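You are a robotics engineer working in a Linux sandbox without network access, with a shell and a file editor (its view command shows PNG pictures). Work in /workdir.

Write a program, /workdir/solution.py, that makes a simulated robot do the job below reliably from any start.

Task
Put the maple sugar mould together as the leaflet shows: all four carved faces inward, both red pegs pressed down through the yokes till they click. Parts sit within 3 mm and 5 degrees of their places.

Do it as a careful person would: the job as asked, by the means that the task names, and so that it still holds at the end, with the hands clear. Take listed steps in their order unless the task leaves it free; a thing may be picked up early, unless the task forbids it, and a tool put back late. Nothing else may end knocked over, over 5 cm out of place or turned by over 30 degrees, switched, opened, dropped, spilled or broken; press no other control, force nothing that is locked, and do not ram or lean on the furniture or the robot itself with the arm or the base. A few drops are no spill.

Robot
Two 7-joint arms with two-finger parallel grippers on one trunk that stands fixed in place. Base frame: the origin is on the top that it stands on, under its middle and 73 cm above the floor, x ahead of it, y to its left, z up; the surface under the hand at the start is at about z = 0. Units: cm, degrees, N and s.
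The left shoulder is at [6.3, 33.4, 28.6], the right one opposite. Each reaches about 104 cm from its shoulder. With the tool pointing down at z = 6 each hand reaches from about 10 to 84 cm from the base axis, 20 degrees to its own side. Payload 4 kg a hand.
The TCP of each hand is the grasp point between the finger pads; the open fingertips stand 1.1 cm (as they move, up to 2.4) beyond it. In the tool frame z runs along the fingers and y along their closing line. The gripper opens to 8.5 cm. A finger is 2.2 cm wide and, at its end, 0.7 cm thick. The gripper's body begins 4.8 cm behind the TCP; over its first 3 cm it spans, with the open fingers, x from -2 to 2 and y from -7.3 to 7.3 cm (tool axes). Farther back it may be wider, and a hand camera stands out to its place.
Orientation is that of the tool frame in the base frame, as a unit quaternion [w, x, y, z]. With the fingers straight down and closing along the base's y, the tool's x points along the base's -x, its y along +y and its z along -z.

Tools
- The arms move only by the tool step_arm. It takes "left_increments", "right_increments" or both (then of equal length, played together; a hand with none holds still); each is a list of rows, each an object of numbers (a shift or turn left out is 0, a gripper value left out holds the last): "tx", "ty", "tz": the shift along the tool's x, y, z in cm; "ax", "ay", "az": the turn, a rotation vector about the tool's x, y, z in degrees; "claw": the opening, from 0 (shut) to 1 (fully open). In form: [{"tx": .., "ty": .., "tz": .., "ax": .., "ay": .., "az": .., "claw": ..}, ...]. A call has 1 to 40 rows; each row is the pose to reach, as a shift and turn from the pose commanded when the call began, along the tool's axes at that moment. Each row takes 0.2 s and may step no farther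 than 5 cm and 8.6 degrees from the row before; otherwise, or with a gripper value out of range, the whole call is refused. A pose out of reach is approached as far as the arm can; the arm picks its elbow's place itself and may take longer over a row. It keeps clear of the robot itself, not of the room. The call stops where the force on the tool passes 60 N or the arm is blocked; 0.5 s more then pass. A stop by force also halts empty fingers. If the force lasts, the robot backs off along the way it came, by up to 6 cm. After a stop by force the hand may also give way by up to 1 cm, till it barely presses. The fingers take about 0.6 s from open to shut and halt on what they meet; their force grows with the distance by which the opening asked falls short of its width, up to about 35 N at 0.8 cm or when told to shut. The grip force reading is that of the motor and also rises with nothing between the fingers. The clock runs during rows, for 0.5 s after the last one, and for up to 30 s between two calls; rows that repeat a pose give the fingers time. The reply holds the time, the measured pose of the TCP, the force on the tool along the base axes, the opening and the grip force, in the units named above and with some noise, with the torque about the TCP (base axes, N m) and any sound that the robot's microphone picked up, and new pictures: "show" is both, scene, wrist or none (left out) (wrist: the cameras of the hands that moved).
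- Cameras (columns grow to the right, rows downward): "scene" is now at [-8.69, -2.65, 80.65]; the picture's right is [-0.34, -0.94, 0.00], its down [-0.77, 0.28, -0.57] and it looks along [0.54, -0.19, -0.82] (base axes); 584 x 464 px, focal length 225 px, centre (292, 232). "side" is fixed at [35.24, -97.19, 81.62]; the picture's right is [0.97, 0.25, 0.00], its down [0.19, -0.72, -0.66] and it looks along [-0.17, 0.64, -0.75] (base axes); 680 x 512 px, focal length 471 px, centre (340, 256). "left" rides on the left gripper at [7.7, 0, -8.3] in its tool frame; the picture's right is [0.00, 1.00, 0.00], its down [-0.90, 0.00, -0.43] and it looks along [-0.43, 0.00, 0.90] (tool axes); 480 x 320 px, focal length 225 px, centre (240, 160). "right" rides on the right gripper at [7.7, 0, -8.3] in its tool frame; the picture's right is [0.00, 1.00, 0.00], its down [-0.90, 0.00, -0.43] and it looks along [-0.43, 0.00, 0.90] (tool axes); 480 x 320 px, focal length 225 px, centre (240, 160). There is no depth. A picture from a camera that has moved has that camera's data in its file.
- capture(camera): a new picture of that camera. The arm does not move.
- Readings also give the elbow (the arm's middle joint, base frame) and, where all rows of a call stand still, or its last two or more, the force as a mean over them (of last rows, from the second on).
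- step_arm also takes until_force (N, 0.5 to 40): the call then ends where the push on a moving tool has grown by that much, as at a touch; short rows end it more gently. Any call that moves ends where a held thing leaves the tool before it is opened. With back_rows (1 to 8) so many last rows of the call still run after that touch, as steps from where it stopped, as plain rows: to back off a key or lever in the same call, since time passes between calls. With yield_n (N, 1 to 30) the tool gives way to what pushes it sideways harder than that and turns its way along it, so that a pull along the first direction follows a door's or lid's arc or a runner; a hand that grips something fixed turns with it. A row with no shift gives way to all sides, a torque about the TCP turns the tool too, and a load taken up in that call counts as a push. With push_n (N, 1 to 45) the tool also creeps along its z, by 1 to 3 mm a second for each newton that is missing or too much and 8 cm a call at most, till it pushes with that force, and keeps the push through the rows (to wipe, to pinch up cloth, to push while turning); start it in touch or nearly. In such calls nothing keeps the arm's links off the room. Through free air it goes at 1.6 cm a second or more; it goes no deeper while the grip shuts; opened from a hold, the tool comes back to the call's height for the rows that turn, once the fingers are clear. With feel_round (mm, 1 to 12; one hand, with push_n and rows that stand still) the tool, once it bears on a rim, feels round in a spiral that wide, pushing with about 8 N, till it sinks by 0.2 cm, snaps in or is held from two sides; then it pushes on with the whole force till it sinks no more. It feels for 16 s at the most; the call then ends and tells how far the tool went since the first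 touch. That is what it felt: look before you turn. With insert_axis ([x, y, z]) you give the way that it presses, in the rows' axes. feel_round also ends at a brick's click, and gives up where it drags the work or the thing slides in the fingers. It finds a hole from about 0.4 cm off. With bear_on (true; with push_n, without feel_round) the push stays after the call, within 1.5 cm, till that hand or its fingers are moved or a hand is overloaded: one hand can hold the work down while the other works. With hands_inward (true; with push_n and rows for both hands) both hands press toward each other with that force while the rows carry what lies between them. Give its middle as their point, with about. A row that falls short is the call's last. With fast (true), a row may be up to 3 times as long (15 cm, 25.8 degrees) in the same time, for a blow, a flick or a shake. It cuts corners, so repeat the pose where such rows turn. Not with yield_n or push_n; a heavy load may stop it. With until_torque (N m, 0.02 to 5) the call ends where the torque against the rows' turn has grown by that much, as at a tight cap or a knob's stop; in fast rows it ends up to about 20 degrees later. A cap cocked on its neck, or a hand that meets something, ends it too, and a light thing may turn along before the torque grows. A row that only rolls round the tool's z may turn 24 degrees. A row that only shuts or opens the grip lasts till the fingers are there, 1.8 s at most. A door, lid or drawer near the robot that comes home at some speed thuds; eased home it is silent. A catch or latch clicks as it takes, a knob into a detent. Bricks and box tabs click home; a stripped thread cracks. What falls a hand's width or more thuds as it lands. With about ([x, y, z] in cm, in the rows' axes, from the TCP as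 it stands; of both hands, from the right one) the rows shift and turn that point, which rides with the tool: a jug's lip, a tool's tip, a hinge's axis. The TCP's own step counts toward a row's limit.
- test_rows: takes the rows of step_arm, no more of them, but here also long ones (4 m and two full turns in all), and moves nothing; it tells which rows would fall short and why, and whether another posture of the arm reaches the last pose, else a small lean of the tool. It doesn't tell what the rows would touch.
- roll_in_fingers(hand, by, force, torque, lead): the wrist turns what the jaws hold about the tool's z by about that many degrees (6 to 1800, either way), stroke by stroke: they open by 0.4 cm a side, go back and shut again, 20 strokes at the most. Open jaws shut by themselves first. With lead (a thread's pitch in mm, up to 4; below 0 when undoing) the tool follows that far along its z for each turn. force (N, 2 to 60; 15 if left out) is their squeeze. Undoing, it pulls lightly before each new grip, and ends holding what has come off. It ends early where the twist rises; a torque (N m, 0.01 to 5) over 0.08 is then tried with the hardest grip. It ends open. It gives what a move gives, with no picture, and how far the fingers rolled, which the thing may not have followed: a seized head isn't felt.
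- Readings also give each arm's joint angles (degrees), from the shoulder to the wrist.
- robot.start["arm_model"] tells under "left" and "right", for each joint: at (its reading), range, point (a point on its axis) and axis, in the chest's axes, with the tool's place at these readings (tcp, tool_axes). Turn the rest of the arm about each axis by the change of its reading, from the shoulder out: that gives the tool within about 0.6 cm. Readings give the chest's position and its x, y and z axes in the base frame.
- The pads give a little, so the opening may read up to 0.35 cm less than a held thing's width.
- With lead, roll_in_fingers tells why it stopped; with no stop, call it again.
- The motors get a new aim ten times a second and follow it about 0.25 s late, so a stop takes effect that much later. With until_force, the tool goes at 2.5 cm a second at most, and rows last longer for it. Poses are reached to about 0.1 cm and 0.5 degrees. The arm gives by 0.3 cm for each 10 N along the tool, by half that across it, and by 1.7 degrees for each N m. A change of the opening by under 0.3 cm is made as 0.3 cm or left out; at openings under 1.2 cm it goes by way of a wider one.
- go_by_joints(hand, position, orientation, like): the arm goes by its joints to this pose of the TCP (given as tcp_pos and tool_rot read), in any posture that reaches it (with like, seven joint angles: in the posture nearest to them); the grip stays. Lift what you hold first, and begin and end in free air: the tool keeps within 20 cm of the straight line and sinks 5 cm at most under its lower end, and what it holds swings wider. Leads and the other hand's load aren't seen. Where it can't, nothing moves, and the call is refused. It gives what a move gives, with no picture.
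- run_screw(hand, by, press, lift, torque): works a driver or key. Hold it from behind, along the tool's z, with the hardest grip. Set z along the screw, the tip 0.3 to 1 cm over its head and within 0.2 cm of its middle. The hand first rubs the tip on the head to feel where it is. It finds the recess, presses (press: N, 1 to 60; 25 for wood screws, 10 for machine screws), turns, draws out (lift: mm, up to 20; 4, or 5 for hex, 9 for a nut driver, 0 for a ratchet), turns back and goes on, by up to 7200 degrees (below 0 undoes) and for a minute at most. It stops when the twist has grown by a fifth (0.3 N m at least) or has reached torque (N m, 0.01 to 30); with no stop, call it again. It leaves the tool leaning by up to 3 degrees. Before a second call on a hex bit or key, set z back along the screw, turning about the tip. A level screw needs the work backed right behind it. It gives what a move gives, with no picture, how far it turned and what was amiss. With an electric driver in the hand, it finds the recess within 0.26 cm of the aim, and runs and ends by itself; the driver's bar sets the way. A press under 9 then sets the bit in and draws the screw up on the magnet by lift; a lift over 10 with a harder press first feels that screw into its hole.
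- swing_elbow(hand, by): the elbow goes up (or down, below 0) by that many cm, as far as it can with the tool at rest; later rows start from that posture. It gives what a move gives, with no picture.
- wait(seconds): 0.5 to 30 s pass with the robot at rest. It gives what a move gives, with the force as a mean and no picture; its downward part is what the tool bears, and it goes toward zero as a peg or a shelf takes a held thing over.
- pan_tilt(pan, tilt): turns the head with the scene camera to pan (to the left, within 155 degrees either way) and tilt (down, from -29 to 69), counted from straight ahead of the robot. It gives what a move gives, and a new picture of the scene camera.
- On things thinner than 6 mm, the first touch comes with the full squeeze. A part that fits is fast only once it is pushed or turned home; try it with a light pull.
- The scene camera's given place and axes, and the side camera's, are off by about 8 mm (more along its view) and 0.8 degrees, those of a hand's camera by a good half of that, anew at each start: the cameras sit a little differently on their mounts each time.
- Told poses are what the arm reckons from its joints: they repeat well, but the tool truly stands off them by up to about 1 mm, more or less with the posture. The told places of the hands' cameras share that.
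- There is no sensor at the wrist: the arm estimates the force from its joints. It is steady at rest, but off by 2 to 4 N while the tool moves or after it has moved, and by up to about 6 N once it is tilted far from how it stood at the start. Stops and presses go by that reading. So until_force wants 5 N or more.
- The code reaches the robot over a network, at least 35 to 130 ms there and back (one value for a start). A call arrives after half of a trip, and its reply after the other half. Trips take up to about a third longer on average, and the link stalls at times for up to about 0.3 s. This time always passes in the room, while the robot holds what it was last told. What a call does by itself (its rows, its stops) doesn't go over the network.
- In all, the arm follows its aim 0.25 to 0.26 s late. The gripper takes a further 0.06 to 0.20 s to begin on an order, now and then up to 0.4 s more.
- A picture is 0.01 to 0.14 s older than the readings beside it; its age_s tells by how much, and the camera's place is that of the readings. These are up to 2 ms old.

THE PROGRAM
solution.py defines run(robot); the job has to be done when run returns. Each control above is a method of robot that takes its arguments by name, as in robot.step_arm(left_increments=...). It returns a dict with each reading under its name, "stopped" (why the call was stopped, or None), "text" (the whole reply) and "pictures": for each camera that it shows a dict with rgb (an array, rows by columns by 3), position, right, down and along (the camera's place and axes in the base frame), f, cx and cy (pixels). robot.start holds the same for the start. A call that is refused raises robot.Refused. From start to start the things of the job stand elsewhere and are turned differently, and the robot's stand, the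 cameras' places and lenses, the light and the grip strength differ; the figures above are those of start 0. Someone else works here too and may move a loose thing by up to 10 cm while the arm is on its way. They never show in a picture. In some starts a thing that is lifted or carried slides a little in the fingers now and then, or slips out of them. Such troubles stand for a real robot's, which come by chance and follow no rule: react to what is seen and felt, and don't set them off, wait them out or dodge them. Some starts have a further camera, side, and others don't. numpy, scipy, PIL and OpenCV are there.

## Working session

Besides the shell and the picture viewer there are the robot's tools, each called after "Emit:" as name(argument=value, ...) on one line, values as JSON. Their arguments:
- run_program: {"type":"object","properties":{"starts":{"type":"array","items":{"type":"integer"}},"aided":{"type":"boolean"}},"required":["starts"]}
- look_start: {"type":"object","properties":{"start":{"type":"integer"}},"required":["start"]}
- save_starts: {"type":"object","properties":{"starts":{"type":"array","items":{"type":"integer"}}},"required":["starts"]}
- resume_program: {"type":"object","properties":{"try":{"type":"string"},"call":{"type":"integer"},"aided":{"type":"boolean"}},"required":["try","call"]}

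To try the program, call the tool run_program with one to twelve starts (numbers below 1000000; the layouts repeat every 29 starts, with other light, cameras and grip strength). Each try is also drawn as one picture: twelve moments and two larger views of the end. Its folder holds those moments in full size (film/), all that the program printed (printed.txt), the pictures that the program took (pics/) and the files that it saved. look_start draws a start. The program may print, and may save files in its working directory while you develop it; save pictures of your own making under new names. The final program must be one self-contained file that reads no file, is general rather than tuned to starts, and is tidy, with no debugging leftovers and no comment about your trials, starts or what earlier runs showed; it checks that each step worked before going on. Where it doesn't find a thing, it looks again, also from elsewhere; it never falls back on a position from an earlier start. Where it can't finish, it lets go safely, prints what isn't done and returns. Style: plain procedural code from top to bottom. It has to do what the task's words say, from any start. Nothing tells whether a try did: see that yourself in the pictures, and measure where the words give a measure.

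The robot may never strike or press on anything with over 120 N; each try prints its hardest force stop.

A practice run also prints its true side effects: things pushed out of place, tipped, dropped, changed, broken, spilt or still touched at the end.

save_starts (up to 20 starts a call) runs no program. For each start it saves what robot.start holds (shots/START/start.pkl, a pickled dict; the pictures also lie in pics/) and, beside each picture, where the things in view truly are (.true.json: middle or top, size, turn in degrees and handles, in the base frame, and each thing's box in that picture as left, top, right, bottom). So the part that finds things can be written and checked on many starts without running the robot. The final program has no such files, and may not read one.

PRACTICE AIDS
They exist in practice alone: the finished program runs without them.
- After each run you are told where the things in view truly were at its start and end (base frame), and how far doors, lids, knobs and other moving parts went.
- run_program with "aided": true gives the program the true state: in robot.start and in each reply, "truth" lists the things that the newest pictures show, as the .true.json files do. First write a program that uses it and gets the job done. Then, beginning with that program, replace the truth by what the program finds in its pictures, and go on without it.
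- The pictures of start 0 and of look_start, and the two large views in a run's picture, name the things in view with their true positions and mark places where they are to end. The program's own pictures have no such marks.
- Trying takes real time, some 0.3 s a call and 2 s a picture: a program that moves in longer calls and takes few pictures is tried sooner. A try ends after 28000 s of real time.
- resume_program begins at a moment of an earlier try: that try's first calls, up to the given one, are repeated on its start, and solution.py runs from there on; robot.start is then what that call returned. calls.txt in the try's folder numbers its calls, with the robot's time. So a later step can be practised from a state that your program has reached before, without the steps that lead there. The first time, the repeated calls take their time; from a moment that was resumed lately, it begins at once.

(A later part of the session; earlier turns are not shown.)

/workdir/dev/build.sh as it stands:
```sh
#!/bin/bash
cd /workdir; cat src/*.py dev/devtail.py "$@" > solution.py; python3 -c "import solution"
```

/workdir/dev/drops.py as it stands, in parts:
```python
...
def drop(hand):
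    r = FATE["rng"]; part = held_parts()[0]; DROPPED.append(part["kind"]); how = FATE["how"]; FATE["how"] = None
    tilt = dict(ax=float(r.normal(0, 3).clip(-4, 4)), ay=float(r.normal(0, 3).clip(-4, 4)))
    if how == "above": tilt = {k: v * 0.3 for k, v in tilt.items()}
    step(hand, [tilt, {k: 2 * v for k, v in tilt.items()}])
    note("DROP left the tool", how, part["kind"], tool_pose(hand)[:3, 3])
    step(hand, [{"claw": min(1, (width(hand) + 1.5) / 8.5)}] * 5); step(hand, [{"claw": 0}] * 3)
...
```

```bash
cd /workdir && sed -i 's/tilt = dict(ax=float(r.normal(0, 3).clip(-4, 4)), ay=float(r.normal(0, 3).clip(-4, 4)))/tilt = dict(ax=float(np.clip(r.normal(0, 3), -2.9, 2.9)), ay=float(np.clip(r.normal(0, 3), -2.9, 2.9)))/' dev/drops.py && dev/build.sh dev/drops.py && cat src/4_vision.py
```

```text
# ---------------------------------------------------------------- pictures

def camera_pose(picture):
    frame = pose(picture["position"])
    frame[:3, :3] = Rotation.from_matrix(np.c_[picture["right"], picture["down"], picture["along"]]).as_matrix()
    return frame


def eye(view):
    """The pose of a view's camera, with the corrections that the fits have found."""
    return view["told"] @ view["jitter"] @ STATE["askew"][view["hand"]]


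def view_tool(view):
    return view["told"] @ view["jitter"] @ inverse(STATE["mount"][view["hand"]])


def project(view, points):
    """The pixels and the depths of points."""
    local = apply(inverse(eye(view)), points)
    depth = local[..., 2]
    return local[..., :2] / np.maximum(depth, 0.5)[..., None] * view["f"] + view["centre"], depth


def read_at(image, pixels):
    height, length = image.shape[:2]
    return image[np.clip(np.rint(pixels[..., 1]), 0, height - 1).astype(int),
                 np.clip(np.rint(pixels[..., 0]), 0, length - 1).astype(int)]


def robot_cover(view):
    """For each pixel, the depth from which the robot or the picture's border hides things."""
    height, length = view["image"].shape[:2]
    balls = []
    for hand in HANDS:
        tools, places, _ = forward(hand, joints(hand))
        balls += [np.r_[centre, 6.0] for centre in arm_balls(places)[0, :-2 if hand == view["hand"] else None]]
        if hand != view["hand"]:
            own = hand_balls(width(hand))
            balls += list(np.c_[apply(tools[0], own[:, :3]), own[:, 3] + 0.5])
    for frame, half, radius in fixed_robot():
        spread = grid(*(np.linspace(-reach, reach, int(reach / 1.5) + 1) for reach in half))
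        balls += [np.r_[centre, radius + 0.5] for centre in apply(frame, spread)]
    balls = np.array(balls)
    centres = apply(inverse(eye(view)), balls[:, :3])
    rays = (grid(np.arange(1.5, height, 4), np.arange(1.5, length, 4))[:, ::-1] - view["centre"]) / view["f"]
    rays = unit(np.c_[rays, np.ones(len(rays))])
    far = rays @ centres.T
    hits = (far > 0) & ((centres ** 2).sum(axis=1) - far ** 2 < balls[:, 3] ** 2)
    cover = np.where(hits, far * rays[:, 2:], 999).min(axis=1).astype(np.float32).reshape(-1, length // 4)
    cover = cv2.resize(cover, (length, height), interpolation=cv2.INTER_NEAREST)
    half, tip = view["opening"] / 2, fingertip(view["opening"])
    knuckle = np.interp(view["opening"], (0, 3.4, 8.5), (4.8, 5.6, 6.1))
    pad = np.r_[grid((-1.1, 1.1), (half, half + 0.8), [tip]), grid((-1.1, 1.1), (half, half + 1.5), (tip - 0.6, tip - 4))]
    link = np.r_[grid((-1.4, 1.4), (half + 0.4, half + 2.6), [tip - 4]), grid((-2, 2), (0, knuckle + 2), [-6.5])]
    for part in (pad, link):
        for mirror in (1, -1):
            pixels = project(view, apply(view_tool(view), part * [1, mirror, 1]))[0]
            cv2.fillConvexPoly(cover, cv2.convexHull(np.rint(pixels).astype(np.int32)), 0)
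    cover[[0, -1]], cover[:, [0, -1]] = 0, 0
    return cv2.erode(cover, np.ones((9, 9)))


def edge_field(image):
    """The edges' strength and direction at each pixel, as a complex number of twice the gradient's angle."""
    slope = cv2.Sobel(image, -1, 1, 0, scale=0.125) + 1j * cv2.Sobel(image, -1, 0, 1, scale=0.125)
    doubled = (slope ** 2).sum(axis=2)
    strongest = cv2.dilate(np.abs(doubled).astype(np.float32), np.ones((3, 3)))
    doubled = doubled / (strongest + 30)
    return np.dstack([doubled.real, doubled.imag]).astype(np.float32)


def colours_of(view):
    """How surely each pixel shows something more colourful than the grey table, and how surely something red."""
    smooth = cv2.GaussianBlur(view["image"], (0, 0), 0.8)
    hue = np.log(smooth + 8)
    hue -= hue.mean(axis=2, keepdims=True)
    pixels, depth = project(view, grid(np.arange(0, 45, 0.7), np.arange(-60, 45, 0.7), [0]))
    table = read_at(hue, pixels[read_at(view["cover"], pixels) > depth])
    table = table[np.argsort(np.linalg.norm(table, axis=1))[:len(table) * 2 // 3]]
    grey = np.median(table, axis=0) if len(table) else 0
    tint = (np.linalg.norm(hue - grey, axis=2) - 0.04) / 0.07
    red = np.minimum(*(((smooth / np.exp(grey)) @ mix - 8) / 16 for mix in ([1, -3, 2], [1, -1, 0])))
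    return np.clip(tint, 0, 1), np.clip(red, 0, 1)


def make_view(hand, picture):
    image = cv2.GaussianBlur(picture["rgb"].astype(np.float32), (0, 0), 0.5)
    view = {"hand": hand, "told": camera_pose(picture), "jitter": np.eye(4), "image": image, "f": picture["f"],
            "centre": np.array([picture["cx"], picture["cy"]]) - 0.5, "opening": width(hand)}
    view["cover"] = robot_cover(view)
    view["tint"], view["red"] = colours_of(view)
    return view


def look(hand):
    return make_view(hand, call("capture", camera=hand)["pictures"][hand])


def pose_in(view, thing):
    """Where a thing was when a picture was taken."""
    if not thing["hand"]:
        return thing["pose"]
    own = view if thing["hand"] == view["hand"] else view.get("partner")
    return (view_tool(own) if own else tool_pose(thing["hand"])) @ thing["held"]


def is_in_sight(view, points, things):
    """Tells which points neither the robot nor any of these things hides."""
    pixels, depth = project(view, points)
    seen = (depth > 2) & (read_at(view["cover"], pixels) > depth)
    origin = eye(view)[:3, 3]
    for thing in things:
        if not seen.any():
            break
        form, back = SHAPES[thing["kind"]], inverse(pose_in(view, thing))
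        local, start = apply(back, points), apply(back, origin)
        miss = np.linalg.norm(np.cross([0, 0, form["size"][2] / 2] - start, unit(local - start)), axis=1)
        near = seen & (miss < np.linalg.norm(form["size"]) / 2)
        seen[near] = ~is_hidden(local[near], start, form["solids"])
    return seen


def outline(view, kind, frame):
    """A shape's edge points, with the flanks of its round parts as this view has them."""
    form = SHAPES[kind]
    if not form["cones"]:
        return form["edges"]
    start, flanks = apply(inverse(frame), eye(view)[:3, 3]), []
    for low, high, low_radius, high_radius in form["cones"]:
        radius = low_radius + (high_radius - low_radius) * (start[2] - low) / (high - low)
        if radius < 0.95 * np.hypot(*start[:2]):
            for angle in np.arctan2(start[1], start[0]) + np.arccos(radius / np.hypot(*start[:2])) * np.array([1, -1]):
                out = np.array([np.cos(angle), np.sin(angle), 0])
                flanks.append((out * low_radius + [0, 0, low], out * high_radius + [0, 0, high]))
    if not flanks:
        return form["edges"]
    points, ways, numbers = along_edges(flanks, form["size"][0] / 10)
    return [np.concatenate(pair) for pair in zip(form["edges"], (points, ways, -1 - numbers))]


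def edge_normals(view, points, ways):
    """The pixels of edge points, and the edges' normals in the picture."""
    pixels = project(view, points)[0]
    across = unit(project(view, points + 0.01 * ways)[0] - pixels)[..., ::-1] * [-1, 1]
    return pixels, across


def clear_edges(view, thing):
    """A thing's edge points that the view shows with no other edge close beside them."""
    frame = pose_in(view, thing)
    points, ways, numbers = outline(view, thing["kind"], frame)
    others = [other for other in STATE["things"] if other is not thing and other["kind"] != "pitcher"]
    seen = is_in_sight(view, apply(frame, points), [thing] + others)
    points, ways, numbers = points[seen], ways[seen], numbers[seen]
    pixels, across = edge_normals(view, apply(frame, points), ways @ frame[:3, :3].T)
    first, second = cKDTree(pixels).query_pairs(5, output_type="ndarray").T
    apart = np.abs(((pixels[first] - pixels[second]) * across[first]).sum(axis=1))
    crowded = (np.abs((across[first] * across[second]).sum(axis=1)) > 0.95) & (apart > 0.3) & (apart < 2.5)
    trust = np.ones(len(points))
    trust[np.r_[first[crowded], second[crowded]]] = 0.1
    return points, ways, trust


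def measure_edges(view, pixels, across, reach):
    """How far the picture's edges lie from the expected ones, in pixels, and how distinct they are."""
    steps = np.arange(-reach - 1, reach + 1.01, 0.5)
    spots = pixels[:, None] + steps[:, None] * across[:, None]
    along = (across[:, ::-1] * [-1, 1])[:, None]
    profile = sum(cv2.remap(view["image"], (spots + shift * along).astype(np.float32), None, cv2.INTER_CUBIC)
                  for shift in (-1, 0, 1)) / 3
    slope = np.linalg.norm(profile[:, 2:] - profile[:, :-2], axis=2)
    peaks = (slope[:, 1:-1] >= slope[:, 2:]) & (slope[:, 1:-1] >= slope[:, :-2])
    merit = peaks * np.minimum(slope[:, 1:-1], 40) * np.exp(-(steps[2:-2] / reach) ** 2)
    best, rows = merit.argmax(axis=1), np.arange(len(pixels))
    before, peak, after = (slope[rows, best + k] for k in range(3))
    offset = steps[best + 2] + np.clip(0.25 * (before - after) / np.minimum(before - 2 * peak + after, -1e-6), -0.5, 0.5)
    return offset, (merit.max(axis=1) > 0) * np.clip((peak - 5) / 20, 0, 1)


# ---------------------------------------------------------------- fitting shapes to pictures

# How far a thing may be off in shift and turn when a fit begins.
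STANDING, NUDGED = (2, 2, 0.005, 0.02, 0.02, 15), (0.3, 0.3, 0.005, 0.02, 0.02, 2)
SETTLED = (0.06, 0.06, 0.005, 0.02, 0.02, 0.6)
SEATED, ANYHOW = (0.05, 0.05, 0.01, 0.1, 0.1, 0.25), (0.7, 0.7, 0.7, 7, 7, 7)
FIRM, WATCHED = (0.04, 0.04, 0.04, 0.1, 0.2, 0.2), (0.1, 0.04, 0.1, 0.1, 0.6, 0.2)
SLID = (1, 0.04, 1, 0.1, 10, 0.2)
JITTER = np.array([0.04, 0.04, 0.04, 0.05, 0.05, 0.05])
ASKEW = np.array([0.3, 0.3, 0.7, 0.4, 0.4, 0.4])


def fit(views, movers, reaches=(4, 3, 2, 1.5, 1.5), calibrate=False):
    """Moves things, and the cameras a little, till their edges lie on those of the pictures.

    movers holds pairs of a thing and how far it may be off in shift and turn: along the base's axes for a thing
    that stands, along the tool's for a held one. Each thing gets its "match", the share of its edges that were met,
    and the "count" of edge points in sight.
    """
    keys = ["held" if thing["hand"] else "pose" for thing, _ in movers]
    starts = [thing[key] for (thing, _), key in zip(movers, keys)]
    pivots = [np.eye(4) if key == "held" else pose(start[:3, 3]) for start, key in zip(starts, keys)]
    spread = np.concatenate([np.tile(ASKEW * (1 if calibrate else 1e-4), 2), np.tile(JITTER, len(views))]
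                            + [sigma for _, sigma in movers])
    values = np.concatenate([twist(STATE["askew"][hand]) for hand in HANDS] + [twist(view["jitter"]) for view in views]
                            + [np.zeros(6 * len(movers))])
    expected = np.r_[values[:12] * (not calibrate), np.zeros(len(values) - 12)]
    first_mover = 2 + len(views)
    for index, reach in enumerate(reaches):
        if index % 3 == 0:
            edges = [[clear_edges(view, thing) for thing, _ in movers] for view in views]
        matrix, pull = np.diag(spread ** -2.0), (expected - values) / spread ** 2
        tally = np.zeros((len(movers), 2))
        for (v, view), (m, (thing, _)) in itertools.product(enumerate(views), enumerate(movers)):
            points, ways, trust = edges[v][m]
            if len(points) < 8:
                continue
            frame, camera = pose_in(view, thing), eye(view)
            points = apply(frame, points)
            pixels, across = edge_normals(view, points, ways @ frame[:3, :3].T)
            offset, strength = measure_edges(view, pixels, across, reach)
            weight = trust * strength / (1 + (4 * offset / reach) ** 2)
            tally[m] += (trust * np.minimum(2 * strength, 1))[np.abs(offset) < 0.8].sum(), trust.sum()
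            local = apply(inverse(camera), points)
            slope = np.c_[across, -(across * local[:, :2]).sum(axis=1) / local[:, 2]] * view["f"] / local[:, 2:]
            by_camera = -np.c_[slope, np.radians(np.cross(local, slope))]
            pivot = inverse(camera) @ frame @ inverse(thing[keys[m]]) @ pivots[m]
            slope = slope @ pivot[:3, :3]
            by_thing = np.c_[slope, np.radians(np.cross(apply(inverse(pivot), local), slope))]
            jacobian = np.c_[by_camera, by_camera * (thing["hand"] != view["hand"]), by_thing]
            slots = (6 * np.array([HANDS.index(view["hand"]), 2 + v, first_mover + m])[:, None] + np.arange(6)).ravel()
            matrix[np.ix_(slots, slots)] += jacobian.T @ (jacobian * weight[:, None])
            pull[slots] += jacobian.T @ (weight * offset)
        values = values + np.linalg.solve(matrix, pull)
        changes = [pose(row[:3], row[3:]) for row in values.reshape(-1, 6)]
        if calibrate:
            STATE["askew"] = dict(zip(HANDS, changes))
        for view, change in zip(views, changes[2:]):
            view["jitter"] = change
        for m, (thing, _) in enumerate(movers):
            thing[keys[m]] = pivots[m] @ changes[first_mover + m] @ inverse(pivots[m]) @ starts[m]
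            thing["match"], thing["count"] = tally[m, 0] / (tally[m, 1] + 5), tally[m, 1]


# ---------------------------------------------------------------- finding things

CELL = 0.25
TABLE, BACK_ROW = (-10, 64, -80, 68), (26, 72, -72, 80)


def plane_evidence(views, height, area):
    """Edges and colour on a level plane, as the mean of the views that show each spot of an area."""
    x, y = np.meshgrid(np.arange(*area[:2], CELL), np.arange(*area[2:], CELL))
    spots = np.dstack([x, y, np.full(x.shape, height)]).astype(np.float32)
    total, count = np.zeros(spots.shape, np.float32), np.full(x.shape + (1,), 0.3 + len(views) / 20, np.float32)
    for view in views:
        pixels, depth = project(view, spots)
        seen = (read_at(view["cover"], pixels) > np.maximum(depth, 0))[..., None]
        smooth = cv2.GaussianBlur(view["image"], (0, 0), 0.4 * CELL * view["f"] / max(eye(view)[2, 3] - height, 8))
        flat = cv2.remap(smooth, pixels.astype(np.float32), None, cv2.INTER_LINEAR)
        total += seen * np.dstack([edge_field(flat), read_at(view["tint"], pixels)])
        count += seen
    return total / count


def likely_poses(views, kind, area, blur=0.2):
    """Poses of a standing shape at which its level edges meet those of the views, the best first."""
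    form = SHAPES[kind]
    points, ways, _ = form["edges"]
    hidden = sum(is_hidden(points, 15 * way + [0, 0, 45], form["solids"]) for way in around(6))
    level = (np.abs(ways[:, 2]) < 0.1) & (hidden <= (3 if kind == "leaflet" else 1))
    points, ways = points[level], ways[level]
    reach = np.hypot(points[:, 0], points[:, 1]).max()
    yaws = np.arange(0, 360, np.degrees((0.2 + blur) / min(reach, 12)))
    yaws = [0] if form["cones"] else yaws[yaws > 180] if kind != "leaflet" else yaws[np.abs(yaws - 270) < 25]
    heights = np.round(points[:, 2] * 2.5)
    layers = [heights == height for height in np.unique(heights) if (heights == height).mean() > 0.1]
    planes = [cv2.GaussianBlur(plane_evidence(views, points[layer, 2].mean(), area), (0, 0), blur / CELL)
              for layer in layers]
    length, breadth = planes[0].shape[:2]
    size = [fft.next_fast_len(side + int(reach / CELL)) for side in (length, breadth)]
    spectra = [fft.fft2(plane[..., 0] + 1j * plane[..., 1], size) for plane in planes]
    best, best_yaw = -1.0, 0.0
    for yaw in yaws:
        turn, product = pose(turn=(0, 0, yaw)), 0
        for layer, spectrum in zip(layers, spectra):
            cells, template = np.rint(apply(turn, points[layer]) / CELL).astype(int), np.zeros(size, np.complex64)
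            np.add.at(template, (cells[:, 1], cells[:, 0]), -(apply(turn, ways[layer]) @ [1, 1j, 0]) ** 2)
            product = product + spectrum * fft.fft2(template).conj()
        score = fft.ifft2(product).real[:length, :breadth] / len(points)
        best, best_yaw = np.maximum(best, score), np.where(score > best, yaw, best_yaw)
    if kind not in ("pitcher", "leaflet"):
        best += planes[-1][..., 2] * 0.03 / (0.1 + blur)
    rows, columns = np.nonzero(best >= cv2.dilate(best, np.ones((5, 5))))
    order = np.argsort(-best[rows, columns])[:200]
    return [pose((area[0] + CELL * column, area[2] + CELL * row, 0), (0, 0, best_yaw[row, column]))
            for row, column in zip(rows[order], columns[order])]


def new_thing(kind, frame):
    """A thing stands at its pose, or is held by a hand; once it sits in the mould, it has a place."""
    return {"kind": kind, "pose": frame, "hand": None, "held": None, "match": 0.0, "count": 0, "place": None,
            "faced": kind not in CARVED, "clicked": False, "watched": False}


def is_taken(kind, frame, things):
    """Tells whether a shape at this pose would stand in one of these things."""
    skin = apply(frame, SHAPES[kind]["skin"])
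    return any(is_inside(apply(inverse(thing["pose"]), skin), SHAPES[thing["kind"]]["solids"], -0.15).mean() > 0.1
               for thing in things if not thing["hand"])


def best_of(things, wanted):
    """The best fits that leave room for each other."""
    found = []
    for thing in sorted(things, key=lambda thing: -thing["match"] * thing["count"] / (thing["count"] + 60)):
        if not is_taken(thing["kind"], thing["pose"], found):
            found.append(thing)
    return found[:wanted]


def fitted(views, kind, frame, loose, reaches=(4, 3, 2, 1.5, 1.5)):
    """A new thing, fitted from a guess of its pose; a side is tried both ways round."""
    things = [new_thing(kind, frame @ pose(turn=(0, 0, yaw))) for yaw in (0, 180)[:1 + (kind == "side")]]
    for thing in things:
        fit([dict(view) for view in views], [(thing, loose)], reaches)
    return max(things, key=lambda thing: thing["match"])


def search(views, kind, area=TABLE, wanted=1, loose=STANDING):
    """Fits for further things of a kind that stand in an area, the best first; the poor ones too."""
    tried = []
    for frame in likely_poses(views, kind, area):
        good = [thing for thing in tried if thing["match"] > 0.65]
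        if len(good) >= wanted or len(tried) >= wanted + 4:
            break
        if not is_taken(kind, frame, STATE["things"] + good):
            tried.append(fitted(views, kind, frame, loose))
    return best_of(tried, wanted)


def area_round(frame, reach):
    return frame[0, 3] - reach, frame[0, 3] + reach, frame[1, 3] - reach, frame[1, 3] + reach


def nearest_twin(frame, wanted):
    """Of a pose and the same turned end for end, the one that lies more like the wanted one."""
    return frame @ pose(turn=(0, 0, 180 * (frame[:3, 0] @ wanted[:3, 0] < 0)))


def calibrate(views):
    """Finds the base in each picture by itself, and from that how the cameras sit on their mounts."""
    for frame in likely_poses(views, "base", TABLE, 0.6)[:3]:
        base, useful = new_thing("base", frame), []
        for view in views:
            if len(clear_edges(view, base)[0]) > 200:
                own, = search([view], "base", area_round(frame, 15), loose=(2, 2, 1, 0.5, 0.5, 15))
                change = frame @ inverse(nearest_twin(own["pose"], frame))
                if own["match"] > 0.6 and gap(frame, nearest_twin(own["pose"], frame))[0] < 3.5:
                    useful.append(dict(view, jitter=inverse(view["told"]) @ change @ view["told"]))
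        if len(useful) >= 2:
            fit(useful, [(base, STANDING)], (3, 3, 3, 2, 2, 1.5), calibrate=True)
            if base["match"] > 0.6:
                return base
            STATE["askew"] = {hand: np.eye(4) for hand in HANDS}
    return None


FLIPS = Rotation.create_group("O").as_matrix()


def strange_marks(view):
    """What the known things don't explain in a view: the edges' field, and colour (1) against bare table (-1)."""
    hidden, drawn = (view["cover"] < 999).astype(np.uint8), np.zeros(view["cover"].shape, np.uint8)
    for thing in STATE["things"]:
        frame = pose_in(view, thing)
        for part, half, radius in SHAPES[thing["kind"]]["bulk"]:
            pixels, depth = project(view, apply(frame @ part, grid(*[(-1, 1)] * 3) * (half + [radius, radius, 0])))
            if depth.max() > 10:
                cv2.fillConvexPoly(hidden, cv2.convexHull(np.rint(pixels[depth > 2]).astype(np.int32)), 1)
        for pixel in np.rint(project(view, apply(frame, clear_edges(view, thing)[0]))[0]).astype(int):
            cv2.circle(drawn, pixel, 2, 1, -1)
    edges = edge_field(view["image"]) * ((view["cover"] > 998) & (drawn == 0))[..., None]
    is_crisp = cv2.dilate(np.linalg.norm(cv2.GaussianBlur(edges, (0, 0), 1), axis=2), np.ones((25, 25))) > 0.35
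    colour = np.where(hidden, 0.1, 1) * (2 * view["tint"] * is_crisp - 1) * (view["cover"] > 998)
    return np.dstack([edges, colour]).astype(np.float32)


def pose_merits(views, maps, kind, turns, middles):
    """How well a shape meets the strange marks of the views, for many turns and places of its middle."""
    form = SHAPES[kind]
    points, ways, _ = (column[::len(column) // 40] for column in form["edges"])
    points = points - [0, 0, form["size"][2] / 2]
    turns = turns.transpose(0, 2, 1).astype(np.float32)
    edges, ways = points.astype(np.float32) @ turns + middles[:, None].astype(np.float32), ways.astype(np.float32) @ turns
    inner = 0.85 * edges + 0.15 * middles[:, None].astype(np.float32)
    merit = 0
    for view, marks in zip(views, maps):
        camera = eye(view).astype(np.float32)
        local, core = ((spots - camera[:3, 3]) @ camera[:3, :3] for spots in (edges, inner))
        flat, core = (spots[..., :2] / np.maximum(spots[..., 2:], 1) for spots in (local, core))
        along = ways @ camera[:3, :3]
        along = (along[..., :2] - flat * along[..., 2:]).view(np.complex64)[..., 0]
        seen, colour = (cv2.remap(marks, (spots * view["f"] + view["centre"]).astype(np.float32), None, cv2.INTER_LINEAR)
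                        for spots in (flat, core))
        along = along ** 2 / (np.abs(along) ** 2 + 0.02)
        merit = merit + (0.3 * colour[..., 2] - seen[..., 0] * along.real - seen[..., 1] * along.imag).mean(axis=1)
    depth = np.maximum(-distance_to(solid_obstacles(middles.mean(axis=0)), edges), 0)
    return merit / len(views) - depth.mean(axis=1)


def solid_obstacles(point):
    return [each for each in thing_obstacles() if distance_to([each], point) < 25] + surroundings()[:1]


def search_tumbled(views, kind, point):
    """Fits for a part that lies anyhow near a point: many random poses climb, and the poorer ones drop out."""
    views = sorted((view for view in views if is_in_sight(view, point[None], [])[0]),
                   key=lambda view: np.linalg.norm(eye(view)[:3, 3] - point))[:12]
    marks = [strange_marks(view) for view in views]
    spots = point * [1, 1, 0] + grid(np.arange(-16, 16, 0.7), np.arange(-16, 16, 0.7), np.arange(0.7, 12, 0.7))
    colour = sum(read_at(each[..., 2], project(view, spots)[0]) for view, each in zip(views, marks)) / max(len(views), 1)
    weights = np.maximum(colour + 0.05, 0) * (distance_to(solid_obstacles(point), spots) > 0.3)
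    if len(views) < 3 or not weights.any():
        return []
    random = np.random.default_rng(len(STATE["spots"]))
    middles, turns = random.choice(spots, 4000, p=weights / weights.sum()), Rotation.random(4000, random).as_matrix()
    for blur, count in ((0.8, 1500), (0.6, 500), (0.4, 200), (0.25, 100), (0.15, 40)):
        sigmas = [blur * view["f"] / np.linalg.norm(eye(view)[:3, 3] - point) for view in views]
        maps = [cv2.GaussianBlur(each, (0, 0), sigma) * np.float32([sigma, sigma, 1]) for each, sigma in zip(marks, sigmas)]
        merits = pose_merits(views, maps, kind, turns, middles)
        kept = np.argsort(-merits)[:count]
        turns, middles, merits = turns[kept], middles[kept], merits[kept]
        for _ in range(25):
            steps = random.normal(size=(count, 6)) * (random.random((count, 6)) < 0.5) * blur
            new = turns @ Rotation.from_rotvec(steps[:, 3:] * 1.6 / SHAPES[kind]["size"].max()).as_matrix(), middles + steps[:, :3]
            flipped = random.random(count) < 0.2
            new[0][flipped] = new[0][flipped] @ random.choice(FLIPS, flipped.sum())
            tried = pose_merits(views, maps, kind, *new)
            better = tried > merits
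            turns[better], middles[better], merits[better] = new[0][better], new[1][better], tried[better]
    frames = []
    for index in np.argsort(-merits):
        frame = pose(middles[index], Rotation.from_matrix(turns[index]).as_rotvec(degrees=True))
        frame = frame @ pose((0, 0, -SHAPES[kind]["size"][2] / 2))
        if all(farthest(kind, nearest_twin(frame, other), other) > 0.6 for other in frames):
            frames.append(frame)
            note("   cand", merits[index], twist(frame))
    return [fitted(views, kind, frame, ANYHOW) for frame in frames[:5]]


def red_heads(views):
    """Points at which many views show something small and red, the surest first."""
    spots = np.moveaxis(np.mgrid[TABLE[0]:TABLE[1]:0.6, TABLE[2]:TABLE[3]:0.6, 1:14:0.6], 0, 3).astype(np.float32)
    total, count = 0, 1.5
    for view in views:
        pixels, depth = project(view, spots)
        seen = read_at(view["cover"], pixels) > np.maximum(depth, 0)
        total, count = total + seen * read_at(view["red"], pixels), count + seen
    share = ndimage.gaussian_filter(total / count, 0.8)
    score = share - 3 * ndimage.uniform_filter(share, (11, 11, 1))
    heads = []
    for cell in np.argwhere((score > 0.08) & (score == ndimage.maximum_filter(score, 5))):
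        near = tuple(slice(max(0, index - 2), index + 3) for index in cell)
        middle = np.average(spots[near].reshape(-1, 3), axis=0, weights=share[near].ravel() ** 4)
        heads.append((score[tuple(cell)], middle))
    return [middle for _, middle in sorted(heads, key=lambda head: -head[0])]


def peg_pose(head, way):
    """The pose of a peg whose shaft points that way from the middle of its head; its y is level."""
    yaw, lean = np.degrees([np.arctan2(-way[1], -way[0]), np.arccos(np.clip(-way[2], -1, 1))])
    return pose(head, (0, 0, yaw)) @ pose(turn=(0, lean, 0)) @ pose((0, 0, -HEAD))


def fallen_peg(views, head):
    """The peg that has this head, going by where a thin stripe leads away from it."""
    ways = np.concatenate([around(72) * np.cos(rise) + [0, 0, np.sin(rise)] for rise in np.radians(range(-85, 90, 5))])
    ways = ways[head[2] + HEAD * ways[:, 2] > -0.3]
    points, ways = head + ways[:, None] * np.arange(2, 8.1, 1.0)[:, None], ways[:, None]
    score = 0
    for view in views:
        beside = 0.7 * unit(np.cross(ways, points - eye(view)[:3, 3]))
        middle, left, right = (read_at(view["image"], project(view, points + k * beside)[0]) for k in (0, 1, -1))
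        stripe = np.sqrt(np.clip(((middle - left) * (middle - right)).sum(axis=2), 0, 1600))
        pixels, depth = project(view, points)
        score = score + (stripe * read_at(view["tint"], pixels) * (read_at(view["cover"], pixels) > depth)).sum(axis=1)
    peg, = best_of([fitted(views, "peg", peg_pose(head, way), ANYHOW) for way in ways[np.argsort(-score)[:4], 0]], 1)
    peg["pose"] = peg_pose(apply(peg["pose"], (0, 0, HEAD)), -peg["pose"][:3, 2])
    return peg


CARVED = {"side": ([(-2.55, 3.4), (0, 3.4), (2.55, 3.4)], [(-3.8, 3.6), (-1.28, 3.6), (1.28, 3.6), (3.8, 3.6)]),
          "end": ([(-1, 4.1), (0, 3), (1, 4.1)], [(-2.5, 4.1), (-2, 2.2), (2, 2.2), (2.5, 4.1)])}


def carving_votes(views, thing):
    """Votes for the thing's -y face and its +y face: above 0 where dark carving shows, below where plain wood does."""
    dark, plain = CARVED[thing["kind"]]
    votes = []
    for sign in (-1, 1):
        face = np.insert(dark + plain, 1, sign * SHAPES[thing["kind"]]["size"][1] / 2, axis=1)
        total, weights = 0.0, 0.02
        for view in views:
            points = apply(pose_in(view, thing), face)
            facing = sign * pose_in(view, thing)[:3, 1] @ unit(eye(view)[:3, 3] - points[1])
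            if facing > 0.15 and is_in_sight(view, points, STATE["things"]).all():
                red = np.log(read_at(view["image"], project(view, points)[0])[:, 0] + 5)
                total += facing ** 2 * (red[3:].mean() - red[:3].mean() - 0.22)
                weights += facing ** 2
        votes.append(total / weights)
    return votes
```

```bash
cd /workdir && cat src/5_look.py
```

```text
# ---------------------------------------------------------------- looking round

SURVEY = [(36, 10, 0, 15), (16, 10, 20, 0), (26, 20, 90, 0), (30, 10, 180, -5), (34, 48, 180, -5), (22, 8, -90, -5),
          (26, 50, -90, -12), (34, 42, -15, 12)]
HIGH = 35
# A fit tells something about a thing only if so many of its edge points were in sight.
SEEN = 60
LOOSE = {"side": 2, "block": 1, "end": 2, "yoke": 2}
BYSTANDERS = {"tumbler": 3, "pitcher": 1, "leaflet": 1}


def of_kind(*kinds):
    return [thing for thing in STATE["things"] if thing["kind"] in kinds]


def loose_ones(*kinds):
    return [thing for thing in of_kind(*kinds) if thing["place"] is None and not thing["hand"]]


def placed_parts():
    return [thing for thing in STATE["things"] if thing["place"] is not None]


def held_parts():
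    return [thing for thing in STATE["things"] if thing["hand"]]


def middle_of(thing):
    return apply(thing["pose"], (0, 0, SHAPES[thing["kind"]]["size"][2] / 2))


def is_fallen(part):
    return part["pose"][2, 2] < 0.98 or part["pose"][2, 3] > 0.9


def forget(things):
    STATE["things"] = [thing for thing in STATE["things"] if not any(thing is other for other in things)]


def base_pose():
    return of_kind("base")[0]["pose"]


def free_places(kind):
    return [place for place in PLACES[kind] if not any(part["place"] is place for part in placed_parts())]


def high_pose(hand, x, y, yaw, tilt):
    """A pose high above the table, given for the left hand and mirrored for the right one."""
    mirror = 1 if hand == "left" else -1
    return pointing_down((x, mirror * y, HIGH), mirror * yaw, tilt)


def park(hand):
    return np.abs(joints(hand) - STATE["park"][hand]).max() < 3 or travel(hand, STATE["park"][hand])


def is_holding(hand):
    return any(part["hand"] == hand for part in held_parts())


def make_room(hand):
    """Parks the other hand unless it holds a part; this one goes first if it is in the way."""
    other = other_hand(hand)
    return is_holding(other) or park(other) or park(hand) and park(other)


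def open_wide(hand):
    if width(hand) < FULL_OPENING - 1:
        set_opening(hand, FULL_OPENING)


def get_ready(robot):
    STATE.update(robot=robot, reading=robot.start, things=[], askew={hand: np.eye(4) for hand in HANDS},
                 mount={}, park={}, doubted=[], shunned=[], spots=[])
    read_arm_models(robot.start)
    for hand in HANDS:
        STATE["mount"][hand] = inverse(tool_pose(hand)) @ camera_pose(robot.start["pictures"][hand])
        postures = postures_for(hand, high_pose(hand, 30, 50, -15, 0))
        STATE["park"][hand] = postures[strain(hand, postures).argmin()]
        move(hand, raised(tool_pose(hand), max(0, HIGH - tool_pose(hand)[2, 3])))
    STATE["bounds"] = {hand: robot_obstacles(hand, STATE["park"][other_hand(hand)]) + surroundings()[1:] for hand in HANDS}


def survey():
    """Pictures of the whole table; a hand that holds a part stays where it is."""
    views = []
    for hand in HANDS:
        if is_holding(hand):
            views.append(look(hand))
            continue
        make_room(hand)
        mounts = []
        for place in SURVEY:
            if go_to(hand, high_pose(hand, *place)):
                open_wide(hand)
                views.append(look(hand))
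                mounts.append(twist(inverse(tool_pose(hand)) @ views[-1]["told"]))
        if mounts and not STATE["things"]:
            STATE["mount"][hand] = pose(*np.mean(mounts, axis=0).reshape(2, 3))
    return views


def viewpoints(hand, point, yaw, distance, slant, turns=(0, -30, 30)):
    """Costs and postures for a picture of a point from that far off, looking about toward yaw."""
    options = []
    for turn, lean in itertools.product(turns, (0, -15, 15)):
        tool = pointing_down((0, 0, 0), yaw + turn, slant + lean - 25)
        camera = tool @ STATE["mount"][hand]
        tool[:3, 3] = point - distance * camera[:3, 2] - camera[:3, 3]
        postures = ranked_postures(hand, tool, 3.0)[:1]
        options += [(strain(hand, postures)[0] + abs(lean) + turn ** 2 / 100
                     + 0.1 * np.abs(posture - joints(hand)).sum(), posture) for posture in postures]
    return options


def take_viewpoint(hand, options):
    """Goes to the cheapest viewpoint that there is a way to, with the fingers out of the picture's middle."""
    open_wide(hand)
    return any(travel(hand, posture) for _, posture in sorted(options, key=lambda option: option[0])[:10])


def look_at(hand, point, yaw, distance, slant):
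    """A list with one picture of a point; empty if there is no way."""
    if not is_holding(hand) and make_room(hand) and take_viewpoint(hand, viewpoints(hand, point, yaw, distance, slant)):
        return [look(hand)]
    return []


def watch(thing, drop):
    """Brings the free hand to where its camera sees the face of a held part all the way down."""
    worker, hand = thing["hand"], other_hand(thing["hand"])
    tool = tool_pose(worker)
    obstacles = robot_obstacles(hand, follow(worker, joints(worker), raised(tool, -drop), 8)[0][0])
    point = apply(tool @ thing["held"], (0, 0, SHAPES[thing["kind"]]["size"][2] / 2)) - [0, 0, 0.6 * drop]
    options = []
    for turn, distance in itertools.product((0, 180), (29, 36, 44)):
        for cost, posture in viewpoints(hand, point, heading(tool[:3, 1]) + turn, distance, 60, range(-60, 61, 20)):
            camera = (forward(hand, posture)[0][0] @ STATE["mount"][hand])[:3, 3]
            sight = np.linspace(camera, point + 13 * unit(camera - point), 12)
            if clearance(hand, [posture], carried_balls(hand), obstacles)[0] > 2 \
                    and distance_to(obstacles[:-1] + thing_obstacles(), sight).min() > 0:
                options.append((cost + 2 * distance + 60 * (camera[0] < 8), posture))
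    note("watch", len(options), min([option[0] for option in options] + [999]))
    return take_viewpoint(hand, options)


def look_round(point, distance=31, hands=HANDS):
    """Close pictures of a point from all round."""
    start = 40 * len(STATE["spots"])
    return [view for k, hand in enumerate(hands) for yaw in (0, 120, 240)
            for view in look_at(hand, point, start + yaw + 60 * k, distance, 30)]


def hands_near(point):
    """Both hands, the nearer one first."""
    return HANDS if point[1] > 0 else HANDS[::-1]


def find_carving(thing, views=()):
    """Turns a part's pose end for end if need be, so that its carved face looks along its -y."""
    views, face = list(views), thing["pose"][:3, 1]
    point = middle_of(thing)
    votes = carving_votes(views, thing)
    if abs(face[2]) > 0.6:
        votes = votes if abs(votes[1] - votes[0]) > 0.05 else [face[2], -face[2]]
    else:
        for distance, sign in itertools.product((36, 46), (1, -1)):
            if max(votes) > 0.25 and min(votes) <= 0:
                break
            yaw, hands = heading(sign * face), hands_near(point)
            close = look_at(hands[0], point, yaw, distance, 40) or look_at(hands[1], point, yaw, distance, 40)
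            fit(close, [(thing, NUDGED)])
            views += close
            votes = carving_votes(views, thing)
        thing["faced"] = abs(votes[1] - votes[0]) > 0.1
    note("carving", thing["kind"], np.array(votes), len(views))
    if votes[1] > votes[0]:
        thing["pose"] = thing["pose"] @ pose(turn=(0, 0, 180))


def fit_mould(views, more=()):
    """Fits the base, the parts that sit in it and any further movers to pictures."""
    base, = of_kind("base")
    for last, reaches in enumerate(((5, 4, 3, 2, 1.5), (3, 2, 1.5))):
        for part in placed_parts():
            proud = PROUD * (part["kind"] == "peg" and not part["clicked"])
            part["pose"] = raised(base["pose"] @ part["place"], proud)
        fit(views, [(base, NUDGED)] + last * ([(part, SEATED) for part in placed_parts()] + list(more)), reaches)


def is_seated(kind, frame, place):
    """Tells whether a part at this pose sits at a place of the mould, rather than on its rim or beside it."""
    seat = base_pose() @ place
    if kind == "peg":
        x, y, z = apply(inverse(seat) @ frame, (0, 0, HEAD))
        return np.hypot(x, y) < 0.5 and z < HEAD + 1.3
    return farthest(kind, nearest_twin(frame, seat), seat) < 0.55


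def refind_mould(views):
    """Follows the base if it was moved, and drops the parts that no longer sit in it; tells whether it was seen well."""
    base, = of_kind("base")
    fit_mould(views)
    if base["match"] < 0.6:
        known = STATE["things"]
        STATE["things"] = held_parts()
        found = search(views, "base", area_round(base["pose"], 25), wanted=2)
        STATE["things"] = known
        fits = [(base["match"], base["pose"])]
        for other in found:
            base["pose"] = nearest_twin(other["pose"], fits[0][1])
            fit_mould(views)
            fits.append((base["match"], base["pose"]))
        base["pose"] = max(fits, key=lambda entry: entry[0])[1]
        fit_mould(views)
    newest = [kind for kind in PLACES if len(free_places(kind)) < 2][-1:]
    for part in placed_parts():
        if part["kind"] in newest + ["end"] and part["kind"] != "peg" and part["count"] > SEEN:
            seated, match = part["pose"], part["match"]
            fits = []
            for height, tilt in ((0, 0), (0.8, 0), (0.4, 4), (0.4, -4)):
                part["pose"] = seated @ pose((0, 0, height), (0, tilt, 0))
                fit([dict(view) for view in views], [(part, ANYHOW)])
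                fits.append((part["match"], part["pose"]))
            best, part["pose"] = max(fits, key=lambda entry: entry[0])
            note("seated?", part["kind"], twist(inverse(base["pose"] @ part["place"]) @ part["pose"]), match, best, part["count"])
            if match < 0.35 or best > match + 0.08 and not is_seated(part["kind"], part["pose"], part["place"]):
                part["place"] = None
            else:
                part["pose"] = seated
                if part["kind"] in CARVED and carving_votes(views, part)[1] > 0.25:
                    note("FACES OUT", carving_votes(views, part))
                    part.update(pose=seated @ pose(turn=(0, 0, 180)), place=None)
    return base["match"] > 0.55


def refind_loose(views, kind):
    """Finds the loose things of a kind afresh: where they were, upright, fallen over, or fallen into the mould."""
    guesses = [thing for thing in loose_ones(kind) if thing["count"] > SEEN]
    forget(guesses)
    wanted = LOOSE[kind] - len(of_kind(kind))

    def sure_ones():
        return [thing for thing in best_of(guesses, wanted) if thing["match"] > 0.75]

    if len(sure_ones()) < wanted:
        guesses += search(views, kind, wanted=wanted)
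    if len(sure_ones()) < wanted and STATE["spots"] and kind in PLACES:
        guesses += [fitted(views, kind, base_pose() @ place, ANYHOW) for place in free_places(kind)]
        for point in STATE["spots"][-2:][::-1] + [base_pose()[:3, 3]]:
            known = sure_ones()
            if len(known) < wanted:
                STATE["things"] += known
                guesses += search_tumbled(views, kind, point)
                forget(known)
    note("found", kind, [(round(t["match"], 2), int(t["count"]), twist(t["pose"]).round(1).tolist()) for t in best_of(guesses, wanted + 1)])
    STATE["things"] += [thing for thing in best_of(guesses, wanted) if thing["match"] > 0.5]


def refind_pegs(views):
    """Finds the pegs by their red heads: in the mould, in their block, or fallen."""
    clicked = [peg["place"] for peg in of_kind("peg") if peg["clicked"]]
    forget([peg for peg in of_kind("peg") if not peg["hand"]
            and sum(is_in_sight(view, apply(peg["pose"], [(0, 0, HEAD)]), [])[0] for view in views) > 3])
    holes = [base_pose() @ place for place in PLACES["peg"]]
    holes += [block["pose"] @ pose((x, 0, 0.6)) for block in of_kind("block") for x in (-2.5, 2.5)]
    bystanders = thing_obstacles(of_kind("base", *LOOSE))
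    for head in red_heads(views):
        known = [apply(peg["pose"], (0, 0, HEAD)) for peg in of_kind("peg") if not peg["hand"]]
        if len(of_kind("peg")) < 2 and distance_to(bystanders, head) > 0.5 \
                and all(np.linalg.norm(head - other) > 1.5 for other in known):
            hole = min(holes, key=lambda hole: np.linalg.norm(hole[:2, 3] - head[:2]))
            if np.linalg.norm(hole[:2, 3] - head[:2]) < 0.7 and head[2] > 8:
                rise = head[2] - hole[2, 3] - HEAD
                peg = new_thing("peg", raised(hole, rise if rise > 0.7 else 0))
            else:
                peg = fallen_peg(views, head)
                if peg["match"] < 0.35:
                    continue
            note("found peg", head, twist(peg["pose"]), peg["match"])
            STATE["things"].append(peg)
    for peg in of_kind("peg"):
        peg["clicked"] = any(is_seated("peg", peg["pose"], place) for place in clicked) and not peg["hand"]


def take_stock(views):
    """Brings all that is known into line with these pictures."""
    first = not STATE["spots"]
    refind_mould(views)
    for thing in loose_ones(*LOOSE, *BYSTANDERS):
        fit([dict(view) for view in views], [(thing, STANDING)])
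    forget([thing for thing in loose_ones(*LOOSE, "tumbler") if thing["match"] < 0.4 and thing["count"] > SEEN])
    for kind, count in BYSTANDERS.items():
        if len(of_kind(kind)) < count:
            STATE["things"] += search(views, kind, BACK_ROW, wanted=count - len(of_kind(kind)))
    for kind in LOOSE:
        refind_loose(views, kind)
        fit(views, [(thing, NUDGED) for thing in loose_ones("base", *LOOSE)], calibrate=first)
    refind_pegs(views)
    for kind in PLACES:
        for part, place in itertools.product(loose_ones(kind), free_places(kind)):
            if is_seated(kind, part["pose"], place):
                part["pose"] = nearest_twin(part["pose"], base_pose() @ place)
                if kind not in CARVED or carving_votes(views, part)[1] < 0.2:
                    part.update(place=place, faced=True)


def find_everything():
    """Looks over the table, then closely at the base and at what has fallen; tells whether there is a base."""
    views = survey()
    if not of_kind("base"):
        base = calibrate(views)
        if base is None:
            return False
        STATE["things"].append(base)
    take_stock(views)
    views += look_round(base_pose()[:3, 3])
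    doubtful = [middle_of(part) * [1, 1, 0] for part in loose_ones(*PLACES) if is_fallen(part)]
    if any(len(of_kind(kind)) < 2 for kind in PLACES):
        doubtful += STATE["spots"][-1:]
    for spot in doubtful:
        if np.linalg.norm(spot - base_pose()[:3, 3]) > 12:
            views += look_round(spot, hands=hands_near(spot)[:1])
    take_stock(views)
    for thing in loose_ones(*CARVED):
        find_carving(thing, views)
    return True


def is_as_known(things, least):
    """Tells whether the last fit met these things, as far as it saw them. No pose is doubted twice."""
    for thing in things:
        if thing["count"] > SEEN and thing["match"] < least \
                and all(gap(thing["pose"], frame)[0] > 0.5 for frame in STATE["doubted"]):
            note("DOUBT", thing["kind"], thing["match"], thing["count"])
            STATE["doubted"].append(thing["pose"])
            return False
    return True
```

```bash
cd /workdir && cat src/6_plan.py
```

```text
# ---------------------------------------------------------------- planning a move

# Where the pads may take each part: a point, the part's axis along which the fingers close, and a cost.
HOLDS = {"side": [((0, 0, 4.6), 1, 0), ((2.6, 0, 4.6), 1, 25), ((-2.6, 0, 4.6), 1, 25),
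                  ((0, 0.7, 3.3), 2, 0), ((0, -0.7, 3.3), 2, 0)],
         "end": [((0, 0, 5.7), 1, 0), ((0, 0, 4), 1, 20), ((0, 0.75, 3.6), 0, 0), ((0, -0.75, 3.6), 0, 0)],
         "yoke": [((5.45, 0, 1.5), 1, 0), ((-5.45, 0, 1.5), 1, 0), ((4.3, 0, 2.8), 1, 20), ((-4.3, 0, 2.8), 1, 20),
                  ((0, 0, 1.5), 1, 0), ((0, 0.45, 1.5), 2, 0), ((0, -0.45, 1.5), 2, 0)],
         "peg": [((0, 0, HEAD), 1, 0), ((0.45, 0, HEAD), 1, 10), ((-0.45, 0, HEAD), 1, 10)]}
# The turns from upright in which a part may be set down to be taken anew, the most useful first.
STAGED = {"side": [(0, 0, 0), (0, 90, 0), (0, -90, 0), (90, 0, 0), (-90, 0, 0)],
          "end": [(0, 0, 0), (0, 90, 0), (0, -90, 0), (90, 0, 0), (-90, 0, 0)],
          "yoke": [(0, 0, 0), (0, 90, 0), (0, -90, 0), (90, 0, 0), (-90, 0, 0)], "peg": [(0, 85.5, 0)]}
CARRY = 12.5


def all_grips(kind):
    """Ways to hold a part: a hand, the tool's pose in the part's frame, the part's width there, and a cost."""
    found = []
    for (point, axis, cost), angle, flip in itertools.product(HOLDS[kind], range(-180, 180, 15), (0, 180)):
        thickness = SHAPES[kind]["size"][axis]
        across = pose(turn=((0, 0, 90), (0, 0, 0), (90, 0, 0))[axis])
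        tool = pose(point) @ across @ pose(turn=(0, angle, 0)) @ pointing_down((0, 0, fingertip(thickness) - 0.7), flip)
        if tool_clearance(tool, hand_balls(thickness + 1), SHAPES[kind]["bulk"])[0] > 0.3:
            found += [{"hand": hand, "tool": tool, "width": thickness, "cost": cost, "stops": []} for hand in HANDS]
    return found


def present_grip(part):
    return {"hand": part["hand"], "tool": inverse(part["held"]), "width": part["width"], "cost": 0, "stops": []}


def twins(kind, frame):
    """The poses in which a part looks the same."""
    count = {"yoke": 2, "peg": 12}.get(kind, 1)
    return [frame @ pose(turn=(0, 0, 360 * k / count)) for k in range(count)]


def lean_cost(tool):
    """A hand should point down, and its fingers have to close about level."""
    lean = np.degrees(np.arccos(np.clip(-tool[2, 2], -1, 1)))
    return 0.7 * lean + 8 * (lean > 5) + 100 * abs(tool[2, 1]) if lean < 66 and abs(tool[2, 1]) < 0.45 else np.inf


def lowest(kind, frame):
    return apply(frame, SHAPES[kind]["skin"])[:, 2].min()


def access(hand, tool, balls, near, rise, margin):
    """What it costs to come straight down to a tool pose, and the posture to come down from."""
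    far = STATE["bounds"][hand]
    line = [raised(tool, rise * share) for share in np.linspace(0, 1, 9) ** 2]
    room = tool_clearance(line, balls, near).min()
    if room < margin or tool_clearance(line, balls, far).min() < 0.5:
        return np.inf, None
    postures, costs = postures_for(hand, tool), 0
    for stop in (line[0], line[5], line[7], line[8]):
        if not len(postures):
            return np.inf, None
        postures, fine = follow(hand, postures, stop, 5)
        fine &= within_range(hand, postures) & (arm_clearance(hand, postures, balls, near + far) > 1)
        postures, costs = postures[fine], np.maximum(costs, strain(hand, postures))[fine]
    if not len(postures):
        return np.inf, None
    failures = sum(hand == other and np.less(gap(tool, failed), (1, 5)).all() for other, failed in STATE["shunned"])
    if failures > 1:
        return np.inf, None
    return costs.min() + 40 * max(0, margin + 0.7 - room) + 40 * failures, postures[costs.argmin()]


def reachable(thing, grips, frames, in_mould=False, most=999):
    """The grips that can hold a thing at one of these poses, the cheapest first.

    Each gets one more stop: the thing's pose there, the posture above it, and how far above that is.
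    """
    near, table = thing_obstacles([thing]), surroundings()[:1]
    rise = max(6.5, CARRY - lowest(thing["kind"], frames[0]))
    play, margin = (0.7, 0.03) if in_mould else (1.6, 0.3)
    leans = [[lean_cost(frame @ grip["tool"]) for frame in frames] for grip in grips]
    found = []
    for grip, costs in sorted(zip(grips, leans), key=lambda pair: pair[0]["cost"] + min(pair[1])):
        best = np.inf, None
        for frame, lean in zip(frames, costs):
            tool = frame @ grip["tool"]
            if lean + 10 < best[0] and tool_clearance(tool, hand_balls(grip["width"]), table)[0] > 0.1:
                cost, posture = access(grip["hand"], tool, hand_balls(grip["width"] + play), near, rise, margin)
                if lean + cost < best[0]:
                    best = lean + cost, (frame, posture, rise)
        if best[1]:
            found.append(dict(grip, cost=grip["cost"] + best[0], stops=grip["stops"] + [best[1]]))
        if len(found) >= most:
            break
    return sorted(found, key=lambda grip: grip["cost"])


def goals(kind, place):
    """The poses at which a part is let go in a place of the mould."""
    return twins(kind, raised(base_pose() @ place, PROUD * (kind == "peg")))


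def resting(kind, turn):
    """A shape turned over and set on the table, its middle above the origin."""
    frame = pose(turn=turn) @ pose((0, 0, -SHAPES[kind]["size"][2] / 2))
    return raised(frame, -lowest(kind, frame))


def free_poses(thing, rest):
    """Poses of a resting part on bare spots of the table, the roomiest and most central first."""
    spots = grid((20, 26, 32, 38), range(-48, 49, 6), [0])
    obstacles = thing_obstacles([thing]) + fixed_robot()
    room = distance_to(obstacles, spots + [0, 0, 1])
    chosen = []
    for spot in spots[np.argsort(0.1 * np.linalg.norm(spots - [30, 0, 0], axis=1) - np.minimum(room, 13))]:
        if len(chosen) < 10 and all(np.linalg.norm(spot - other) > 9 for other in chosen):
            chosen.append(spot)
    frames = [pose(spot, (0, 0, yaw)) @ rest for spot in chosen for yaw in range(0, 360, 30)]
    return [frame for frame in frames if distance_to(obstacles, apply(frame, SHAPES[thing["kind"]]["skin"])).min() > 2.5]


def move_by_stage(thing, takes, places):
    """A move to a free spot from which the part can be taken to the mould, or at least stands better."""
    kind = thing["kind"]
    gives = [grip for place in places for grip in reachable(thing, all_grips(kind), goals(kind, place), True)]
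    makeshift = None
    for turn in STAGED[kind]:
        firsts, options = [], []
        for frame in free_poses(thing, resting(kind, turn)):
            for first in reachable(thing, takes, twins(kind, frame), most=2)[:1]:
                firsts.append(first)
                options += [(first["cost"] + second["cost"], first)
                            for second in reachable(thing, gives, twins(kind, frame), most=2)[:1]]
            if len(options) >= 12:
                break
        if options:
            return min(options, key=lambda option: option[0])[1]
        makeshift = makeshift or min(firsts, key=lambda grip: grip["cost"], default=None)
    return makeshift if thing["hand"] or is_fallen(thing) else None


def plan_move(kind, parts):
    """The next move for one of these parts: the part, the grip with its stops, and the place or None for a free spot."""
    places = free_places(kind)
    takes = [[present_grip(part)] if part["hand"] else reachable(part, all_grips(kind), twins(kind, part["pose"]))
             for part in parts]
    direct = {(i, j): grip for i, j in itertools.product(range(len(parts)), range(len(places))) if parts[i]["kind"] == kind
              for grip in reachable(parts[i], takes[i], goals(kind, places[j]), True, 8)[:1]}
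    if direct:
        i, j = min(direct, key=lambda pair: 1.1 * direct[pair]["cost"]
                   + direct.get((1 - pair[0], 1 - pair[1]), {"cost": 400})["cost"])
        return parts[i], direct[i, j], places[j]
    for part, grips in zip(parts, takes):
        grip = move_by_stage(part, grips, free_places(part["kind"]))
        if grip:
            return part, grip, None
    return None


def touches(point, near, rise, tilts=(0, 15, -15, 30, -30), yaws=range(0, 360, 30)):
    """Ways to set the lowest edge of the shut fingertips on a point, the cheapest first: cost, hand, tool, posture."""
    options = []
    for tilt, yaw, hand in itertools.product(tilts, yaws, HANDS):
        tool = pointing_down(point, yaw, tilt) @ pose((-1.0 * np.sign(tilt), 0, -fingertip(0)))
        cost, posture = access(hand, tool, hand_balls(0), near, rise, 0.2)
        if posture is not None:
            options.append((cost + lean_cost(tool) + 0.05 * np.abs(posture - joints(hand)).sum(), hand, tool, posture))
    return sorted(options, key=lambda option: option[0])


def plan_push(part):
    """A straight push that takes a part away from what hems it in: hand, tool pose, posture above it, and shift."""
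    skin, centre = apply(part["pose"], SHAPES[part["kind"]]["skin"]), middle_of(part)
    near = thing_obstacles([part]) + fixed_robot()
    room, options = distance_to(near, skin).min(), []
    for way, length in itertools.product(around(24), (5, 9, 13)):
        rooms = distance_to(near, skin + np.linspace(0, length, 10)[:, None, None] * way).min(axis=1)
        x, y, _ = centre + length * way
        if rooms.min() > min(room, 0.3) - 0.3 and 4 < x < 44 and -62 < y < 52:
            skew = np.abs(way @ part["pose"][:3, :3]).max()
            options.append((min(rooms[-1], 7) - 0.15 * length + 4 * skew - 0.05 * np.hypot(x - 28, y / 2), way, length))
    for _, way, length in sorted(options, key=lambda option: -option[0])[:25]:
        lane = skin[np.abs(np.cross(way, skin - centre)[:, 2]) < 1.3]
        behind = ((lane - centre) @ way).min() - 1.9
        start = np.r_[(centre + behind * way)[:2], max(lane[:, 2].min(), 0) + 0.4]
        yaws, shift = heading(way) + np.arange(0, 360, 90), (length + 0.9) * way
        for _, hand, tool, posture in touches(start, thing_obstacles(), CARRY, yaws=yaws):
            line = [pose(share * shift) @ tool for share in np.linspace(0, 1, 8)]
            if all(access(hand, stop, hand_balls(0), near, CARRY, 0.2)[0] < np.inf for stop in line[1:]):
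                return hand, tool, posture, shift
    return None
```

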